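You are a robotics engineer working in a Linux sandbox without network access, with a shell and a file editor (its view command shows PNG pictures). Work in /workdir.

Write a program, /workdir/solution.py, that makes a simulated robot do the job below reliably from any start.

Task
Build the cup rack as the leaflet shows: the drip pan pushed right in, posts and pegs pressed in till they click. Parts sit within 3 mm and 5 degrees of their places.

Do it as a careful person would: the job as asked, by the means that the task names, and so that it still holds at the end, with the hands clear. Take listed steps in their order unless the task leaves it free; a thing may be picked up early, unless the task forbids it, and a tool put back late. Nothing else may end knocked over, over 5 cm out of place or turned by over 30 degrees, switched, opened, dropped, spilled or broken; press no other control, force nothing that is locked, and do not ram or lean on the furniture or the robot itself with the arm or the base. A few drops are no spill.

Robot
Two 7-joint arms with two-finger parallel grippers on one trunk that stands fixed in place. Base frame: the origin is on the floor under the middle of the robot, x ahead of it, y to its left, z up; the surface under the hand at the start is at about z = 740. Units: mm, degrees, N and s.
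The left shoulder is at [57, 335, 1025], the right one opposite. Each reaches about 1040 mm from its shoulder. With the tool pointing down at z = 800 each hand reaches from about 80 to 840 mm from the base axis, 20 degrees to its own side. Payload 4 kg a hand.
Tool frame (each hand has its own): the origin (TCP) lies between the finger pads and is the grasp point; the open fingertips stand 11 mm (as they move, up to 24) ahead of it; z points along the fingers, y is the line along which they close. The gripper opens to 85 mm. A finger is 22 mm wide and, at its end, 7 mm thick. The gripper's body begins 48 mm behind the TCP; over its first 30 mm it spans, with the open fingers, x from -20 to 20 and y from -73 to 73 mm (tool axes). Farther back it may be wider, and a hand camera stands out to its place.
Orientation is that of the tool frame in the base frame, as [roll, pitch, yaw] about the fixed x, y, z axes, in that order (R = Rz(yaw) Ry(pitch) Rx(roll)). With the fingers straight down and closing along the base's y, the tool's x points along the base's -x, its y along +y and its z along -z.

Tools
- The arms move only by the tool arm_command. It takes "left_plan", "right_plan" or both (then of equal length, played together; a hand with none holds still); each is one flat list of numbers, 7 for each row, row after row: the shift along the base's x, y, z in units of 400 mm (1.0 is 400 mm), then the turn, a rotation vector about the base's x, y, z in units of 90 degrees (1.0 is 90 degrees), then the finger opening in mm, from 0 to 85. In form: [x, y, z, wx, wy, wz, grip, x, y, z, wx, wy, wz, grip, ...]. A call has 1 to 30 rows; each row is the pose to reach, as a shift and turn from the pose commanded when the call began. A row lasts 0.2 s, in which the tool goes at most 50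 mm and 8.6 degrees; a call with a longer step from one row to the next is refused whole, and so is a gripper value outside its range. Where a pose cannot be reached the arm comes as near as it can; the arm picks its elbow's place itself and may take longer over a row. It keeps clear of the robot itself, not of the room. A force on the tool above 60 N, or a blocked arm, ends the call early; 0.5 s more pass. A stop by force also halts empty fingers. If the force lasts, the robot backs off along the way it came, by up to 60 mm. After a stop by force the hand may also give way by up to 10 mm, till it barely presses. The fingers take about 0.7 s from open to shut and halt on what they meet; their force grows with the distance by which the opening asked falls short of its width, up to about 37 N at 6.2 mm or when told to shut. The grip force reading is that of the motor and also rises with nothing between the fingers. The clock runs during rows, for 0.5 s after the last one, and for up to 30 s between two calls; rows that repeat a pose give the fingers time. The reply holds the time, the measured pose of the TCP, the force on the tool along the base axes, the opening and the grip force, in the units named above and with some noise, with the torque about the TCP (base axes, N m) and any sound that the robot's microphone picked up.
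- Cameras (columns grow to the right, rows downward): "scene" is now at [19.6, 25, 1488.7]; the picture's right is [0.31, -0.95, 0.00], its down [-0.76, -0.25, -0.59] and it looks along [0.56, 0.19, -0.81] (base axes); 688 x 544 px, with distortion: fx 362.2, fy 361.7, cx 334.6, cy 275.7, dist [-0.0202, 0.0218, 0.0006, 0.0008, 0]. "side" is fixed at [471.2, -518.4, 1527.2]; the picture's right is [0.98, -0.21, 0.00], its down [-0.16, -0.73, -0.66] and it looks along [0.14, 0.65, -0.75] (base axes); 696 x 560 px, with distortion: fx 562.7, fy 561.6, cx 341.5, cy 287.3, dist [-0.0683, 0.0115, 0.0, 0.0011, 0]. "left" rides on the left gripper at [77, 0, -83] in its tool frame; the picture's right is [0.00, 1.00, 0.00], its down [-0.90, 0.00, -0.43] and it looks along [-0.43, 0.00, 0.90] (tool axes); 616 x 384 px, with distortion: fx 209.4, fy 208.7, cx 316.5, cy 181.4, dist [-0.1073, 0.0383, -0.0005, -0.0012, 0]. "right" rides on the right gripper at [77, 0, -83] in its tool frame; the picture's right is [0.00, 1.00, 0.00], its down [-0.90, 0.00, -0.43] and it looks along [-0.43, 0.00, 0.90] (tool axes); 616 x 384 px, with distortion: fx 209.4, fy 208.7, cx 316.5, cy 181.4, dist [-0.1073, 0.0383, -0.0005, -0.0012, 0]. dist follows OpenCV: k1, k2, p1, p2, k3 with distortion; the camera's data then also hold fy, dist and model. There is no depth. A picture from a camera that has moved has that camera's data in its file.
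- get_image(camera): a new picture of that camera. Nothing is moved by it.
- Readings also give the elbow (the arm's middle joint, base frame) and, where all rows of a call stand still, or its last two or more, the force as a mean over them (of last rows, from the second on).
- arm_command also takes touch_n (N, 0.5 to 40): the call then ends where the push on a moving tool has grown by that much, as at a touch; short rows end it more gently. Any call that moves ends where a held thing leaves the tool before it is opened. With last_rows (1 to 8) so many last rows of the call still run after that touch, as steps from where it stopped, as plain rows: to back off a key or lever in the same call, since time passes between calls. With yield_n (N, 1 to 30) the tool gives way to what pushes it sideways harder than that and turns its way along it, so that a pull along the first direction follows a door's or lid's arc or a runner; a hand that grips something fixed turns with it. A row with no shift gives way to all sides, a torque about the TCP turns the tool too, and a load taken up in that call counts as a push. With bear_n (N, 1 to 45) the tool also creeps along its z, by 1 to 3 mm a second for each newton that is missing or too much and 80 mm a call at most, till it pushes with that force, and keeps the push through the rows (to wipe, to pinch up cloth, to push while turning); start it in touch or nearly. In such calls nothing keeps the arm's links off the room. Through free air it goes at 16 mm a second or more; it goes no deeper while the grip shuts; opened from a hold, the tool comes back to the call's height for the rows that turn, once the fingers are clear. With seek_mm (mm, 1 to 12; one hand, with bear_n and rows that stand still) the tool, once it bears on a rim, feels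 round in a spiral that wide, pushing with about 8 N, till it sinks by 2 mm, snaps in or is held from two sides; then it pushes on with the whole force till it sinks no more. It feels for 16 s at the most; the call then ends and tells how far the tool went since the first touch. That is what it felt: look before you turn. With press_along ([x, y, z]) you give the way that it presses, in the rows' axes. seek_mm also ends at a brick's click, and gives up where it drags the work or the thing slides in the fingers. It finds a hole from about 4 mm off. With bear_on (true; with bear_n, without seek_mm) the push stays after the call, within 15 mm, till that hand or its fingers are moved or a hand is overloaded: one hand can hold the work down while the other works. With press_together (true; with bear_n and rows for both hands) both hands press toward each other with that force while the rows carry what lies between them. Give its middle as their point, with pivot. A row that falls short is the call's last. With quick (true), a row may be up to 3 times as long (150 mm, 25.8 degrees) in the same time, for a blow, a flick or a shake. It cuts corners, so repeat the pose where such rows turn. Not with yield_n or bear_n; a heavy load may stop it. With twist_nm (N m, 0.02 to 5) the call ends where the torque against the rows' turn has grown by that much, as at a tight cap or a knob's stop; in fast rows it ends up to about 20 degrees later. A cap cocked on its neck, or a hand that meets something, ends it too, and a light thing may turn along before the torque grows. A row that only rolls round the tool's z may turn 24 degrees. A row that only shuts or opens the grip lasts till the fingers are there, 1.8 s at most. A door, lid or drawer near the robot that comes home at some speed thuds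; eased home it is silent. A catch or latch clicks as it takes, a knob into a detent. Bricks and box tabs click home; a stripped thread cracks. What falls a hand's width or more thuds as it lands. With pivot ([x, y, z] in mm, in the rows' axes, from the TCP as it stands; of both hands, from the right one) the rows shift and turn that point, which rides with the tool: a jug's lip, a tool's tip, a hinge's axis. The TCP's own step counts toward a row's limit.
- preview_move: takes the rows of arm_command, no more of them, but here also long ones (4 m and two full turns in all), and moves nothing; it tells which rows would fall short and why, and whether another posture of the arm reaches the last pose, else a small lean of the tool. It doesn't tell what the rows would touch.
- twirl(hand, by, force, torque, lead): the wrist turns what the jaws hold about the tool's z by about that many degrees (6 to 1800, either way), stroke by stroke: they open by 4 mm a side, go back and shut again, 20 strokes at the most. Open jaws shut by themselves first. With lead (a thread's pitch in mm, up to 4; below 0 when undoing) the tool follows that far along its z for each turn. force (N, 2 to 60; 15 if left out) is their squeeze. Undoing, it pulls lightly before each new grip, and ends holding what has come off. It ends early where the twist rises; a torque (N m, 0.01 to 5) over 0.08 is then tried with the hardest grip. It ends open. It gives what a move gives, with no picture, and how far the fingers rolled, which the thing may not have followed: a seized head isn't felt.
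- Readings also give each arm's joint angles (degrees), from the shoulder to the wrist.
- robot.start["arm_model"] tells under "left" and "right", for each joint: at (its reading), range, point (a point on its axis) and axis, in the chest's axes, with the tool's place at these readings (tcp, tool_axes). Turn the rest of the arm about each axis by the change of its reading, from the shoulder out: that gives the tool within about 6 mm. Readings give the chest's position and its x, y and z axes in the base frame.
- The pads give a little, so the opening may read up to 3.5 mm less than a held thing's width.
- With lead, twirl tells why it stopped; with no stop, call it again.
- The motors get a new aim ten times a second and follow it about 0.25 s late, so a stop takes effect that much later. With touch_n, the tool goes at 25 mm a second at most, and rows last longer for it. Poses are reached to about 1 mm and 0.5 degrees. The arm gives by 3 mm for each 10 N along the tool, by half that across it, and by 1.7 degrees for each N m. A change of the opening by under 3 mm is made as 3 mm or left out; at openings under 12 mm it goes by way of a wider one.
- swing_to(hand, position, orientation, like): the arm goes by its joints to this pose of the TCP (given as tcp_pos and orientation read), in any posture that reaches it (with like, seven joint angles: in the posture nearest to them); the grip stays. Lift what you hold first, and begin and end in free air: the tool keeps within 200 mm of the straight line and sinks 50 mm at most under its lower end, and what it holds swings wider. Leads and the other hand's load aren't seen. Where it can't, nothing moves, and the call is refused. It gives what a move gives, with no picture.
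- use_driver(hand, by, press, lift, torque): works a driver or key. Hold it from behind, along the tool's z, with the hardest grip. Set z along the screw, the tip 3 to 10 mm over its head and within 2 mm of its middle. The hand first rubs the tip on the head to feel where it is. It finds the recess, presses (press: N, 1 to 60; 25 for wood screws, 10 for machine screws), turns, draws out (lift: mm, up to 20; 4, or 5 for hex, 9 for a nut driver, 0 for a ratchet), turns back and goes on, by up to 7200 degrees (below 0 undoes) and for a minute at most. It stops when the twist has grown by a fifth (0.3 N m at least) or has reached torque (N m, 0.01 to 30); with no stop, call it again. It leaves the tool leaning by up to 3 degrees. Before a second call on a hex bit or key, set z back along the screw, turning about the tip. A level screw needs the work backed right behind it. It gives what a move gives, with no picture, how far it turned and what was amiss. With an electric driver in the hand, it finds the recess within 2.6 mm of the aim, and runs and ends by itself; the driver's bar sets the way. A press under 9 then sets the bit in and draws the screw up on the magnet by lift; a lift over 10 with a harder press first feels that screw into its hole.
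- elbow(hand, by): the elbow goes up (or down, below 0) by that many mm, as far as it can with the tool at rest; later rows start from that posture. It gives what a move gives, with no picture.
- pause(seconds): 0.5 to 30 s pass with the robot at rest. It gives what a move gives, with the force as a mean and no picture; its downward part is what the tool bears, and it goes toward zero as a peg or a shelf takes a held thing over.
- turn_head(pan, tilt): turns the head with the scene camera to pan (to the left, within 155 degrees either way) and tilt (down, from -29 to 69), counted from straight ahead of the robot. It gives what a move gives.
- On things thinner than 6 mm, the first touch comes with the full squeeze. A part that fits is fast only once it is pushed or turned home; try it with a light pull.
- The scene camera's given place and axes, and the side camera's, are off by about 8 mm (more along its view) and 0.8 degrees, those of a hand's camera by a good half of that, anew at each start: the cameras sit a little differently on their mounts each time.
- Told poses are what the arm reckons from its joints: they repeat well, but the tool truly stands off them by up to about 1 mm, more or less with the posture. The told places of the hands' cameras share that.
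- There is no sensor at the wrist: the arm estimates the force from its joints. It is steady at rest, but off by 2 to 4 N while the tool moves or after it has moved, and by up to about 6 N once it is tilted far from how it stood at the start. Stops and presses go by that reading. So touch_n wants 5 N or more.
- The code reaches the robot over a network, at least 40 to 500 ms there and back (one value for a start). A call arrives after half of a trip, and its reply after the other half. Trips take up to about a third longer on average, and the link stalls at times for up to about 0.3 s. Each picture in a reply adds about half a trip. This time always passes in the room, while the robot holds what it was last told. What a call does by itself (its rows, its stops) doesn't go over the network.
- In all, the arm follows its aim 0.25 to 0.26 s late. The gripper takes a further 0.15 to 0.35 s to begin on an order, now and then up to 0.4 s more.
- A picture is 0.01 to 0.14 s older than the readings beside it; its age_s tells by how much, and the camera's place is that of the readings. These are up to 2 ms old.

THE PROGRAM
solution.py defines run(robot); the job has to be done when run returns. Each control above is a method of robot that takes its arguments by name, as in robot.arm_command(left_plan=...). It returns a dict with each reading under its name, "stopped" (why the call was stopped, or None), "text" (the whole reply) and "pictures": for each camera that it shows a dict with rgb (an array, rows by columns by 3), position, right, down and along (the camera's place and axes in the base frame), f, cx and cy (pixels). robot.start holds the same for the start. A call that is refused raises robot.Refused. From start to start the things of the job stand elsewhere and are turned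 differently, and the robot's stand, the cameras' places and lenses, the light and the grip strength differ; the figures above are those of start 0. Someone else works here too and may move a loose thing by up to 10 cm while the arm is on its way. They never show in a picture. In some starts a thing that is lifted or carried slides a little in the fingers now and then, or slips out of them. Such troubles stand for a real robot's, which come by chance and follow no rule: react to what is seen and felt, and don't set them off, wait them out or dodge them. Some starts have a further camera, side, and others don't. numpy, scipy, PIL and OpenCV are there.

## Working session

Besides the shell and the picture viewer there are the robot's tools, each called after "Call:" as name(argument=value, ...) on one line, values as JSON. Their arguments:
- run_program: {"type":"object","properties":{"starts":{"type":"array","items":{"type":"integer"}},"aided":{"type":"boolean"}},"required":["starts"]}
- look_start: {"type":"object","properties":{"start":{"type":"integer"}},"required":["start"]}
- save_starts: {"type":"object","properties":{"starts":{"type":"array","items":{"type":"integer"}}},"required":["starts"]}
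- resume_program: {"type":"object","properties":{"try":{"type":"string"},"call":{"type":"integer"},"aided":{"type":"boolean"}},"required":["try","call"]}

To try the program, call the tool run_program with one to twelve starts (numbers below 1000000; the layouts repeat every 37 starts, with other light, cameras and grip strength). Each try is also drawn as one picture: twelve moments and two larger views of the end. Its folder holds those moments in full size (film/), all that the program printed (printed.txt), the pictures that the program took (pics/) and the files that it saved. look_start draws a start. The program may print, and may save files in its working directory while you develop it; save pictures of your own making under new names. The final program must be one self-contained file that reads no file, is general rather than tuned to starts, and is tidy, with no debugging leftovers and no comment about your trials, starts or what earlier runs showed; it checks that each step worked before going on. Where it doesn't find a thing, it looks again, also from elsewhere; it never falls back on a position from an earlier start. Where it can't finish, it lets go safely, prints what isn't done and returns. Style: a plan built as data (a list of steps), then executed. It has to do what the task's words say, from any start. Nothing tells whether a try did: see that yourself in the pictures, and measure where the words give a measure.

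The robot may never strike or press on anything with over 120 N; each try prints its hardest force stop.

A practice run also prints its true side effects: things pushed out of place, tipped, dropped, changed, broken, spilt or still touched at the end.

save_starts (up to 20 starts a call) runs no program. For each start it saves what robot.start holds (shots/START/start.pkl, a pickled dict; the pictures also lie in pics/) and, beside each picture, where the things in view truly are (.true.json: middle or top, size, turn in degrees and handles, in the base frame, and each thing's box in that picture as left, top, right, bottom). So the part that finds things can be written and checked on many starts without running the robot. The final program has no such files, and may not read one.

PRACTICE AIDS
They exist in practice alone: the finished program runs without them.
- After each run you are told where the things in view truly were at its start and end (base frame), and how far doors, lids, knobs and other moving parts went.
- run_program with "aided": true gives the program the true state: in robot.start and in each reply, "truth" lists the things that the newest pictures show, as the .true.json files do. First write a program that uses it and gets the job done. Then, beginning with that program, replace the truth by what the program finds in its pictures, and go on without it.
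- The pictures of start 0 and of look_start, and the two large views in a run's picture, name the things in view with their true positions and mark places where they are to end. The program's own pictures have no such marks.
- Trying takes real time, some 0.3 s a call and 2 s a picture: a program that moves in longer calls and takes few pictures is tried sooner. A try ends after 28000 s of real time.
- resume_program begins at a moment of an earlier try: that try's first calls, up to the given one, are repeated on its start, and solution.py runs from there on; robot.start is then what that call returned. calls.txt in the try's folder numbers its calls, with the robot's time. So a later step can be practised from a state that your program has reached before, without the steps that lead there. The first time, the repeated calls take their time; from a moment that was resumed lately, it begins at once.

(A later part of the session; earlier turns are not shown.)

View /workdir/runs/036_start221/film.png

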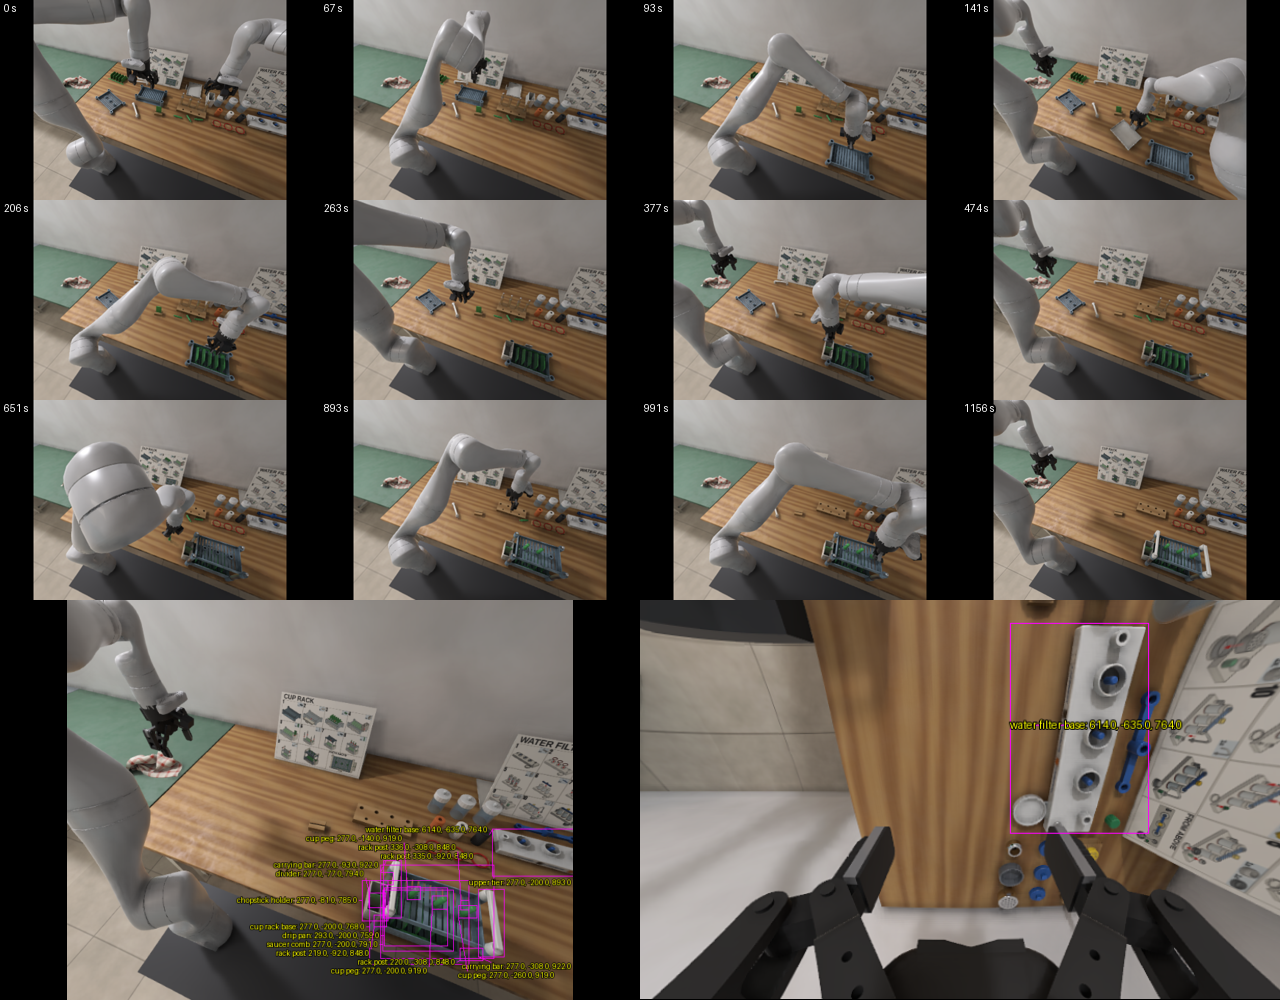

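Call:
run_program(starts=[230,231,232,233,234,235,236,253,251,240], aided=false)

```text
start 230: the program ran to its end; ended at 907 s after 479 calls; force stops 0; side effects: none; picture: runs/037_start230/film.png
truly, at the start (base frame, mm): cup rack base middle [528.0, 260.0, 768.0], turned -3.0 degrees; drip pan middle [774.0, -65.0, 755.0], turned -90.0 degrees; saucer comb middle [853.0, 579.0, 763.0], turned -179.0 degrees; chopstick holder middle [743.0, -213.0, 780.0], turned -105.0 degrees; divider middle [653.0, 118.0, 789.0], turned -54.0 degrees; upper tier middle [602.0, 504.0, 752.0], turned 71.0 degrees; carrying bar middle [748.0, 355.0, 757.0], turned -6.0 degrees; carrying bar middle [786.0, 114.0, 757.0], turned -17.0 degrees; rack post middle [641.0, 0.0, 816.0], turned 90.0 degrees; rack post middle [641.0, -60.0, 816.0], turned 90.0 degrees; rack post middle [641.0, -120.0, 816.0], turned 90.0 degrees; rack post middle [641.0, -180.0, 816.0], turned 90.0 degrees; cup peg middle [526.0, 39.0, 748.0], turned 35.0 degrees; cup peg middle [537.0, -72.0, 748.0], turned -155.0 degrees; cup peg middle [540.0, -200.0, 748.0], turned -85.0 degrees; sealing ring middle [594.0, -445.0, 754.0], turned 90.0 degrees
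truly, at the end (base frame, mm): cup rack base middle [463.0, 302.0, 768.0], turned -60.0 degrees; drip pan middle [450.0, 294.0, 759.0], turned -60.0 degrees; saucer comb middle [464.0, 301.0, 791.0], turned -60.0 degrees; chopstick holder middle [523.0, 198.0, 785.0], turned -60.0 degrees; divider middle [525.0, 195.0, 794.0], turned -60.0 degrees; upper tier middle [464.0, 302.0, 893.0], turned -60.0 degrees; carrying bar middle [517.0, 208.0, 922.0], turned 120.0 degrees; carrying bar middle [410.0, 395.0, 922.0], turned -60.0 degrees; rack post middle [567.0, 237.0, 848.0], turned 120.0 degrees; rack post middle [460.0, 424.0, 848.0], turned 120.0 degrees; rack post middle [359.0, 367.0, 848.0], turned -120.0 degrees; rack post middle [466.0, 179.0, 848.0], turned 179.0 degrees; cup peg middle [494.0, 250.0, 919.0], turned -66.0 degrees; cup peg middle [464.0, 302.0, 919.0], turned -49.0 degrees; cup peg middle [434.0, 354.0, 919.0], turned -48.0 degrees; sealing ring middle [594.0, -445.0, 754.0], turned 90.0 degrees
Setback: the fingers do not get hold of the drip pan
The rack is built.

start 231: the program ran to its end; ended at 1139 s after 616 calls; force stops 0; side effects: none; picture: runs/037_start231/film.png
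truly, at the start (base frame, mm): cup rack base middle [594.0, 253.0, 768.0], turned -2.0 degrees; drip pan middle [724.0, -65.0, 755.0], turned -90.0 degrees; saucer comb middle [838.0, 529.0, 763.0], turned -103.0 degrees; chopstick holder middle [813.0, -198.0, 780.0], turned -94.0 degrees; divider middle [453.0, 128.0, 789.0], turned -117.0 degrees; upper tier middle [522.0, 518.0, 752.0], turned -72.0 degrees; carrying bar middle [763.0, 332.0, 757.0], turned 179.0 degrees; carrying bar middle [744.0, 155.0, 757.0], turned -179.0 degrees; rack post middle [607.0, 1.0, 816.0], turned 91.0 degrees; rack post middle [608.0, -59.0, 816.0], turned 91.0 degrees; rack post middle [610.0, -119.0, 816.0], turned 91.0 degrees; rack post middle [611.0, -179.0, 816.0], turned 91.0 degrees; cup peg middle [506.0, -57.0, 748.0], turned 153.0 degrees; cup peg middle [467.0, -127.0, 748.0], turned 172.0 degrees; cup peg middle [555.0, -217.0, 748.0], turned -138.0 degrees; slotted block middle [453.0, 128.0, 752.0], turned -117.0 degrees
truly, at the end (base frame, mm): cup rack base middle [423.0, -40.0, 768.0], turned -110.0 degrees; drip pan middle [409.0, -34.0, 759.0], turned -110.0 degrees; saucer comb middle [423.0, -40.0, 791.0], turned 70.0 degrees; chopstick holder middle [382.0, -152.0, 785.0], turned -110.0 degrees; divider middle [381.0, -157.0, 794.0], turned 70.0 degrees; upper tier middle [423.0, -40.0, 893.0], turned 70.0 degrees; carrying bar middle [459.0, 62.0, 922.0], turned 70.0 degrees; carrying bar middle [387.0, -142.0, 922.0], turned -110.0 degrees; rack post middle [332.0, -122.0, 848.0], turned 71.0 degrees; rack post middle [514.0, 42.0, 848.0], turned 70.0 degrees; rack post middle [441.0, -161.0, 848.0], turned 70.0 degrees; rack post middle [405.0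, 81.0, 848.0], turned -99.0 degrees; cup peg middle [423.0, -40.0, 919.0], turned -97.0 degrees; cup peg middle [403.0, -97.0, 919.0], turned -122.0 degrees; cup peg middle [443.0, 16.0, 919.0], turned -121.0 degrees; sealing ring middle [544.0, -445.0, 754.0], turned 90.0 degrees
Setback: the post has slipped out of the fingers
Setback: the peg is not in the fingers as it should be
Setback: the upper tier is not where it was
The rack is built.

start 232: the program ran to its end; ended at 709 s after 390 calls; force stops 0; side effects: none; picture: runs/037_start232/film.png
truly, at the start (base frame, mm): cup rack base middle [522.0, 247.0, 768.0], turned -140.0 degrees; drip pan middle [712.0, -56.0, 755.0], turned -90.0 degrees; saucer comb middle [824.0, 575.0, 763.0], turned 32.0 degrees; chopstick holder middle [738.0, -199.0, 780.0], turned -96.0 degrees; divider middle [498.0, 70.0, 789.0], turned -91.0 degrees; upper tier middle [502.0, 599.0, 752.0], turned -47.0 degrees; carrying bar middle [770.0, 344.0, 757.0], turned 175.0 degrees; carrying bar middle [707.0, 179.0, 757.0], turned -170.0 degrees; rack post middle [586.0, -31.0, 816.0], turned 95.0 degrees; rack post middle [591.0, -90.0, 816.0], turned 95.0 degrees; rack post middle [597.0, -150.0, 816.0], turned 95.0 degrees; rack post middle [602.0, -210.0, 816.0], turned 95.0 degrees; cup peg middle [439.0, -4.0, 748.0], turned 61.0 degrees; cup peg middle [470.0, -50.0, 748.0], turned 70.0 degrees; cup peg middle [475.0, -189.0, 748.0], turned -46.0 degrees; post block middle [572.0, -122.0, 752.0], turned -85.0 degrees
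truly, at the end (base frame, mm): cup rack base middle [402.0, 244.0, 768.0], turned -30.0 degrees; drip pan middle [393.0, 231.0, 759.0], turned -30.0 degrees; saucer comb middle [401.0, 243.0, 791.0], turned -31.0 degrees; chopstick holder middle [505.0, 184.0, 785.0], turned -30.0 degrees; divider middle [509.0, 183.0, 794.0], turned -30.0 degrees; upper tier middle [402.0, 244.0, 893.0], turned 150.0 degrees; carrying bar middle [308.0, 298.0, 922.0], turned -30.0 degrees; carrying bar middle [495.0, 189.0, 922.0], turned 150.0 degrees; rack post middle [524.0, 239.0, 848.0], turned 149.0 degrees; rack post middle [466.0, 139.0, 848.0], turned 150.0 degrees; rack post middle [337.0, 348.0, 848.0], turned -90.0 degrees; rack post middle [279.0, 248.0, 848.0], turned -150.0 degrees; cup peg middle [454.0, 214.0, 919.0], turned -39.0 degrees; cup peg middle [350.0, 274.0, 919.0], turned -13.0 degrees; cup peg middle [402.0, 244.0, 919.0], turned -168.0 degrees; sealing ring middle [544.0, -445.0, 754.0], turned 90.0 degrees
The rack is built.

start 233: the program ran to its end; ended at 1025 s after 530 calls; force stops 0; side effects: none; picture: runs/037_start233/film.png
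truly, at the start (base frame, mm): cup rack base middle [559.0, 195.0, 768.0], turned -143.0 degrees; drip pan middle [724.0, -115.0, 755.0], turned -90.0 degrees; saucer comb middle [817.0, 559.0, 763.0], turned -44.0 degrees; chopstick holder middle [724.0, -261.0, 780.0], turned -106.0 degrees; divider middle [476.0, 19.0, 789.0], turned -91.0 degrees; upper tier middle [527.0, 513.0, 752.0], turned 57.0 degrees; carrying bar middle [736.0, 269.0, 757.0], turned -179.0 degrees; carrying bar middle [735.0, 107.0, 757.0], turned 171.0 degrees; rack post middle [591.0, -50.0, 816.0], turned 90.0 degrees; rack post middle [591.0, -110.0, 816.0], turned 90.0 degrees; rack post middle [591.0, -170.0, 816.0], turned 90.0 degrees; rack post middle [591.0, -230.0, 816.0], turned 90.0 degrees; cup peg middle [513.0, -89.0, 748.0], turned 169.0 degrees; cup peg middle [486.0, -199.0, 748.0], turned 105.0 degrees; cup peg middle [556.0, -277.0, 748.0], turned -98.0 degrees; post block middle [569.0, -140.0, 752.0], turned -90.0 degrees
truly, at the end (base frame, mm): cup rack base middle [403.0, 119.0, 768.0], turned -131.0 degrees; drip pan middle [391.0, 129.0, 759.0], turned -131.0 degrees; saucer comb middle [405.0, 119.0, 791.0], turned 49.0 degrees; chopstick holder middle [326.0, 29.0, 785.0], turned -131.0 degrees; divider middle [322.0, 25.0, 794.0], turned 49.0 degrees; upper tier middle [404.0, 119.0, 893.0], turned -131.0 degrees; carrying bar middle [333.0, 37.0, 922.0], turned 49.0 degrees; carrying bar middle [474.0, 201.0, 922.0], turned -131.0 degrees; rack post middle [518.0, 164.0, 848.0], turned 49.0 degrees; rack post middle [377.0, 0.0, 848.0], turned 49.0 degrees; rack post middle [289.0, 75.0, 848.0], turned 49.0 degrees; rack post middle [430.0, 239.0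, 848.0], turned 94.0 degrees; cup peg middle [443.0, 165.0, 919.0], turned -142.0 degrees; cup peg middle [365.0, 73.0, 919.0], turned -132.0 degrees; cup peg middle [404.0, 119.0, 919.0], turned -120.0 degrees; sealing ring middle [544.0, -495.0, 754.0], turned 90.0 degrees
Setback: the post has slipped out of the fingers
Setback: the post is not where it was
The rack is built.

start 234: the program ran to its end; ended at 798 s after 402 calls; force stops 0; side effects: none; picture: runs/037_start234/film.png
truly, at the start (base frame, mm): cup rack base middle [576.0, 195.0, 768.0], turned -14.0 degrees; drip pan middle [724.0, -115.0, 755.0], turned -90.0 degrees; saucer comb middle [833.0, 546.0, 763.0], turned -95.0 degrees; chopstick holder middle [760.0, -250.0, 780.0], turned -94.0 degrees; divider middle [549.0, 46.0, 789.0], turned -107.0 degrees; upper tier middle [539.0, 450.0, 752.0], turned -57.0 degrees; carrying bar middle [749.0, 276.0, 757.0], turned 177.0 degrees; carrying bar middle [752.0, 74.0, 757.0], turned 176.0 degrees; rack post middle [596.0, -88.0, 816.0], turned 94.0 degrees; rack post middle [600.0, -148.0, 816.0], turned 94.0 degrees; rack post middle [603.0, -208.0, 816.0], turned 94.0 degrees; rack post middle [607.0, -267.0, 816.0], turned 94.0 degrees; cup peg middle [480.0, 6.0, 748.0], turned -103.0 degrees; cup peg middle [484.0, -104.0, 748.0], turned 162.0 degrees; cup peg middle [500.0, -206.0, 748.0], turned 179.0 degrees; slotted block middle [549.0, 46.0, 752.0], turned -107.0 degrees
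truly, at the end (base frame, mm): cup rack base middle [423.0, 223.0, 768.0], turned -30.0 degrees; drip pan middle [416.0, 209.0, 759.0], turned -30.0 degrees; saucer comb middle [422.0, 223.0, 791.0], turned 150.0 degrees; chopstick holder middle [526.0, 162.0, 785.0], turned -30.0 degrees; divider middle [530.0, 160.0, 794.0], turned 150.0 degrees; upper tier middle [423.0, 223.0, 893.0], turned 150.0 degrees; carrying bar middle [516.0, 169.0, 922.0], turned 150.0 degrees; carrying bar middle [330.0, 278.0, 922.0], turned 150.0 degrees; rack post middle [359.0, 327.0, 848.0], turned 30.0 degrees; rack post middle [487.0, 118.0, 848.0], turned 150.0 degrees; rack post middle [545.0, 218.0, 848.0], turned -150.0 degrees; rack post middle [300.0, 227.0, 848.0], turned 150.0 degrees; cup peg middle [423.0, 223.0, 919.0], turned -17.0 degrees; cup peg middle [371.0, 253.0, 919.0], turned -23.0 degrees; cup peg middle [475.0, 193.0, 919.0], turned 70.0 degrees; sealing ring middle [544.0, -495.0, 754.0], turned 90.0 degrees
The rack is built.

start 235: the program ran to its end; ended at 884 s after 417 calls; force stops 0; side effects: none; picture: runs/037_start235/film.png
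truly, at the start (base frame, mm): cup rack base middle [515.0, 151.0, 768.0], turned -178.0 degrees; drip pan middle [765.0, -120.0, 755.0], turned -92.0 degrees; saucer comb middle [733.0, 580.0, 763.0], turned 89.0 degrees; chopstick holder middle [796.0, -266.0, 780.0], turned -101.0 degrees; divider middle [647.0, 8.0, 789.0], turned -102.0 degrees; upper tier middle [512.0, 411.0, 752.0], turned 107.0 degrees; carrying bar middle [704.0, 140.0, 757.0], turned 2.0 degrees; carrying bar middle [757.0, 305.0, 757.0], turned -26.0 degrees; rack post middle [651.0, -92.0, 816.0], turned 92.0 degrees; rack post middle [653.0, -152.0, 816.0], turned 92.0 degrees; rack post middle [655.0, -212.0, 816.0], turned 92.0 degrees; rack post middle [657.0, -272.0, 816.0], turned 92.0 degrees; cup peg middle [498.0, -92.0, 748.0], turned -148.0 degrees; cup peg middle [577.0, -190.0, 748.0], turned -162.0 degrees; cup peg middle [501.0, -198.0, 748.0], turned 163.0 degrees; slotted block middle [647.0, 8.0, 752.0], turned -102.0 degrees
truly, at the end (base frame, mm): cup rack base middle [462.0, 163.0, 768.0], turned -39.0 degrees; drip pan middle [451.0, 152.0, 759.0], turned -39.0 degrees; saucer comb middle [462.0, 163.0, 791.0], turned -39.0 degrees; chopstick holder middle [554.0, 87.0, 785.0], turned -39.0 degrees; divider middle [557.0, 84.0, 794.0], turned 141.0 degrees; upper tier middle [462.0, 164.0, 893.0], turned -39.0 degrees; carrying bar middle [545.0, 95.0, 922.0], turned -39.0 degrees; carrying bar middle [379.0, 232.0, 922.0], turned 141.0 degrees; rack post middle [582.0, 140.0, 848.0], turned 141.0 degrees; rack post middle [509.0, 50.0, 848.0], turned 141.0 degrees; rack post middle [342.0, 187.0, 848.0], turned 140.0 degrees; rack post middle [415.0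, 276.0, 848.0], turned -159.0 degrees; cup peg middle [509.0, 126.0, 919.0], turned -51.0 degrees; cup peg middle [416.0, 202.0, 919.0], turned -16.0 degrees; cup peg middle [462.0, 164.0, 919.0], turned -48.0 degrees; sealing ring middle [594.0, -495.0, 754.0], turned 90.0 degrees
The rack is built.

start 236: the program ran to its end; ended at 995 s after 503 calls; force stops 0; side effects: none; picture: runs/037_start236/film.png
truly, at the start (base frame, mm): cup rack base middle [714.0, 256.0, 768.0], turned -97.0 degrees; drip pan middle [791.0, -93.0, 755.0], turned 1.0 degrees; saucer comb middle [848.0, 587.0, 763.0], turned 2.0 degrees; chopstick holder middle [744.0, -218.0, 780.0], turned -92.0 degrees; divider middle [600.0, 82.0, 789.0], turned -89.0 degrees; upper tier middle [591.0, 556.0, 752.0], turned -34.0 degrees; carrying bar middle [466.0, 269.0, 757.0], turned -65.0 degrees; carrying bar middle [727.0, 37.0, 757.0], turned 85.0 degrees; rack post middle [611.0, -63.0, 816.0], turned 58.0 degrees; rack post middle [580.0, -114.0, 816.0], turned 58.0 degrees; rack post middle [548.0, -165.0, 816.0], turned 58.0 degrees; rack post middle [517.0, -216.0, 816.0], turned 58.0 degrees; cup peg middle [525.0, 0.0, 748.0], turned 58.0 degrees; cup peg middle [493.0, -102.0, 748.0], turned 169.0 degrees; cup peg middle [465.0, -138.0, 748.0], turned 157.0 degrees; post block middle [545.0, -128.0, 752.0], turned -122.0 degrees
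truly, at the end (base frame, mm): cup rack base middle [340.0, 141.0, 768.0], turned 91.0 degrees; drip pan middle [356.0, 142.0, 759.0], turned 91.0 degrees; saucer comb middle [340.0, 142.0, 791.0], turned 91.0 degrees; chopstick holder middle [337.0, 261.0, 785.0], turned 91.0 degrees; divider middle [337.0, 265.0, 794.0], turned -89.0 degrees; upper tier middle [340.0, 141.0, 893.0], turned -89.0 degrees; carrying bar middle [338.0, 249.0, 922.0], turned -89.0 degrees; carrying bar middle [342.0, 34.0, 922.0], turned 91.0 degrees; rack post middle [400.0, 34.0, 848.0], turned -88.0 degrees; rack post middle [284.0, 32.0, 848.0], turned -89.0 degrees; rack post middle [397.0, 250.0, 848.0], turned -89.0 degrees; rack post middle [281.0, 248.0, 848.0], turned -180.0 degrees; cup peg middle [339.0, 201.0, 919.0], turned -125.0 degrees; cup peg middle [340.0, 81.0, 919.0], turned 103.0 degrees; cup peg middle [340.0, 141.0, 919.0], turned 80.0 degrees; sealing ring middle [594.0, -445.0, 754.0], turned 90.0 degrees
Setback: the peg was hemmed in
The rack is built.

start 253: the program ran to its end; ended at 839 s after 394 calls; force stops 0; side effects: none; picture: runs/037_start253/film.png
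truly, at the start (base frame, mm): cup rack base middle [407.0, 238.0, 768.0], turned 172.0 degrees; drip pan middle [760.0, -117.0, 755.0], turned -96.0 degrees; saucer comb middle [828.0, 522.0, 763.0], turned -1.0 degrees; chopstick holder middle [713.0, -263.0, 780.0], turned -86.0 degrees; divider middle [511.0, 44.0, 789.0], turned -78.0 degrees; upper tier middle [534.0, 525.0, 752.0], turned 82.0 degrees; carrying bar middle [649.0, 165.0, 757.0], turned 28.0 degrees; carrying bar middle [749.0, 168.0, 757.0], turned 176.0 degrees; rack post middle [607.0, -69.0, 816.0], turned 94.0 degrees; rack post middle [611.0, -129.0, 816.0], turned 94.0 degrees; rack post middle [615.0, -189.0, 816.0], turned 94.0 degrees; rack post middle [618.0, -249.0, 816.0], turned 94.0 degrees; cup peg middle [472.0, -14.0, 748.0], turned 126.0 degrees; cup peg middle [450.0, -128.0, 748.0], turned -127.0 degrees; cup peg middle [509.0, -175.0, 748.0], turned 158.0 degrees; slotted block middle [511.0, 44.0, 752.0], turned -78.0 degrees
truly, at the end (base frame, mm): cup rack base middle [402.0, 139.0, 768.0], turned -140.0 degrees; drip pan middle [392.0, 151.0, 759.0], turned -140.0 degrees; saucer comb middle [403.0, 137.0, 791.0], turned 40.0 degrees; chopstick holder middle [311.0, 62.0, 785.0], turned -140.0 degrees; divider middle [307.0, 60.0, 794.0], turned -140.0 degrees; upper tier middle [403.0, 138.0, 893.0], turned -140.0 degrees; carrying bar middle [321.0, 68.0, 922.0], turned -140.0 degrees; carrying bar middle [485.0, 208.0, 922.0], turned -140.0 degrees; rack post middle [283.0, 113.0, 848.0], turned 40.0 degrees; rack post middle [358.0, 25.0, 848.0], turned 41.0 degrees; rack post middle [447.0, 253.0, 848.0], turned -20.0 degrees; rack post middle [522.0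, 164.0, 848.0], turned 130.0 degrees; cup peg middle [449.0, 177.0, 919.0], turned -133.0 degrees; cup peg middle [403.0, 138.0, 919.0], turned -150.0 degrees; cup peg middle [357.0, 99.0, 919.0], turned -151.0 degrees; sealing ring middle [544.0, -495.0, 754.0], turned 90.0 degrees
The rack is built.

start 251: the program ran to its end; ended at 1077 s after 476 calls; force stops 0; side effects: none; picture: runs/037_start251/film.png
truly, at the start (base frame, mm): cup rack base middle [474.0, 268.0, 768.0], turned -7.0 degrees; drip pan middle [750.0, -53.0, 755.0], turned -87.0 degrees; saucer comb middle [771.0, 489.0, 763.0], turned -89.0 degrees; chopstick holder middle [785.0, -219.0, 780.0], turned -96.0 degrees; divider middle [562.0, 98.0, 789.0], turned -107.0 degrees; upper tier middle [588.0, 591.0, 752.0], turned 73.0 degrees; carrying bar middle [687.0, 231.0, 757.0], turned 80.0 degrees; carrying bar middle [695.0, 124.0, 757.0], turned -39.0 degrees; rack post middle [641.0, 0.0, 816.0], turned 90.0 degrees; rack post middle [641.0, -60.0, 816.0], turned 90.0 degrees; rack post middle [641.0, -120.0, 816.0], turned 90.0 degrees; rack post middle [641.0, -180.0, 816.0], turned 90.0 degrees; cup peg middle [509.0, -27.0, 748.0], turned -155.0 degrees; cup peg middle [557.0, -80.0, 748.0], turned 142.0 degrees; cup peg middle [488.0, -111.0, 748.0], turned -151.0 degrees; slotted block middle [562.0, 98.0, 752.0], turned -107.0 degrees
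truly, at the end (base frame, mm): cup rack base middle [463.0, 281.0, 768.0], turned -90.0 degrees; drip pan middle [448.0, 280.0, 759.0], turned -90.0 degrees; saucer comb middle [464.0, 280.0, 791.0], turned 90.0 degrees; chopstick holder middle [463.0, 161.0, 785.0], turned -90.0 degrees; divider middle [463.0, 157.0, 794.0], turned -90.0 degrees; upper tier middle [464.0, 281.0, 893.0], turned -90.0 degrees; carrying bar middle [464.0, 173.0, 922.0], turned 90.0 degrees; carrying bar middle [464.0, 389.0, 922.0], turned 90.0 degrees; rack post middle [521.0, 173.0, 848.0], turned 90.0 degrees; rack post middle [521.0, 389.0, 848.0], turned 90.0 degrees; rack post middle [405.0, 173.0, 848.0], turned 90.0 degrees; rack post middle [405.0, 389.0, 848.0], turned -120.0 degrees; cup peg middle [464.0, 281.0, 919.0], turned -96.0 degrees; cup peg middle [464.0, 341.0, 919.0], turned -102.0 degrees; cup peg middle [464.0, 221.0, 919.0], turned -102.0 degrees; sealing ring middle [594.0, -445.0, 754.0], turned 90.0 degrees
Setback: the fingers do not get hold of the peg
The rack is built.

start 240: the program ran to its end; ended at 755 s after 415 calls; force stops 0; side effects: none; picture: runs/037_start240/film.png
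truly, at the start (base frame, mm): cup rack base middle [576.0, 134.0, 768.0], turned -3.0 degrees; drip pan middle [700.0, -228.0, 755.0], turned -91.0 degrees; saucer comb middle [815.0, 460.0, 763.0], turned 82.0 degrees; chopstick holder middle [931.0, -209.0, 780.0], turned 27.0 degrees; divider middle [543.0, -95.0, 789.0], turned -91.0 degrees; upper tier middle [560.0, 421.0, 752.0], turned 36.0 degrees; carrying bar middle [746.0, 229.0, 757.0], turned -179.0 degrees; carrying bar middle [486.0, 0.0, 757.0], turned -63.0 degrees; rack post middle [586.0, -182.0, 816.0], turned 91.0 degrees; rack post middle [586.0, -242.0, 816.0], turned 91.0 degrees; rack post middle [587.0, -302.0, 816.0], turned 91.0 degrees; rack post middle [587.0, -362.0, 816.0], turned 91.0 degrees; cup peg middle [458.0, -122.0, 748.0], turned -103.0 degrees; cup peg middle [450.0, -211.0, 748.0], turned 152.0 degrees; cup peg middle [455.0, -326.0, 748.0], turned 170.0 degrees; slotted block middle [543.0, -95.0, 752.0], turned -91.0 degrees
truly, at the end (base frame, mm): cup rack base middle [403.0, 159.0, 768.0], turned -141.0 degrees; drip pan middle [393.0, 171.0, 759.0], turned -141.0 degrees; saucer comb middle [402.0, 158.0, 791.0], turned -141.0 degrees; chopstick holder middle [311.0, 83.0, 785.0], turned -141.0 degrees; divider middle [307.0, 80.0, 794.0], turned 39.0 degrees; upper tier middle [404.0, 159.0, 893.0], turned -141.0 degrees; carrying bar middle [487.0, 227.0, 922.0], turned 40.0 degrees; carrying bar middle [320.0, 91.0, 922.0], turned 39.0 degrees; rack post middle [356.0, 46.0, 848.0], turned 39.0 degrees; rack post middle [283.0, 136.0, 848.0], turned 39.0 degrees; rack post middle [524.0, 182.0, 848.0], turned 129.0 degrees; rack post middle [450.0,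 272.0, 848.0], turned 118.0 degrees; cup peg middle [450.0, 197.0, 919.0], turned -153.0 degrees; cup peg middle [357.0, 121.0, 919.0], turned -152.0 degrees; cup peg middle [404.0, 159.0, 919.0], turned -151.0 degrees; sealing ring middle [544.0, -595.0, 754.0], turned 90.0 degrees
The rack is built.
```

```bash
cd /workdir && cmp solution.py final_036.py && echo same && python -m py_compile solution.py && wc -l solution.py && grep -nE "open\(|pickle|truth|imwrite|\.save\(" solution.py | head
```

```text
same
2406 solution.py
```

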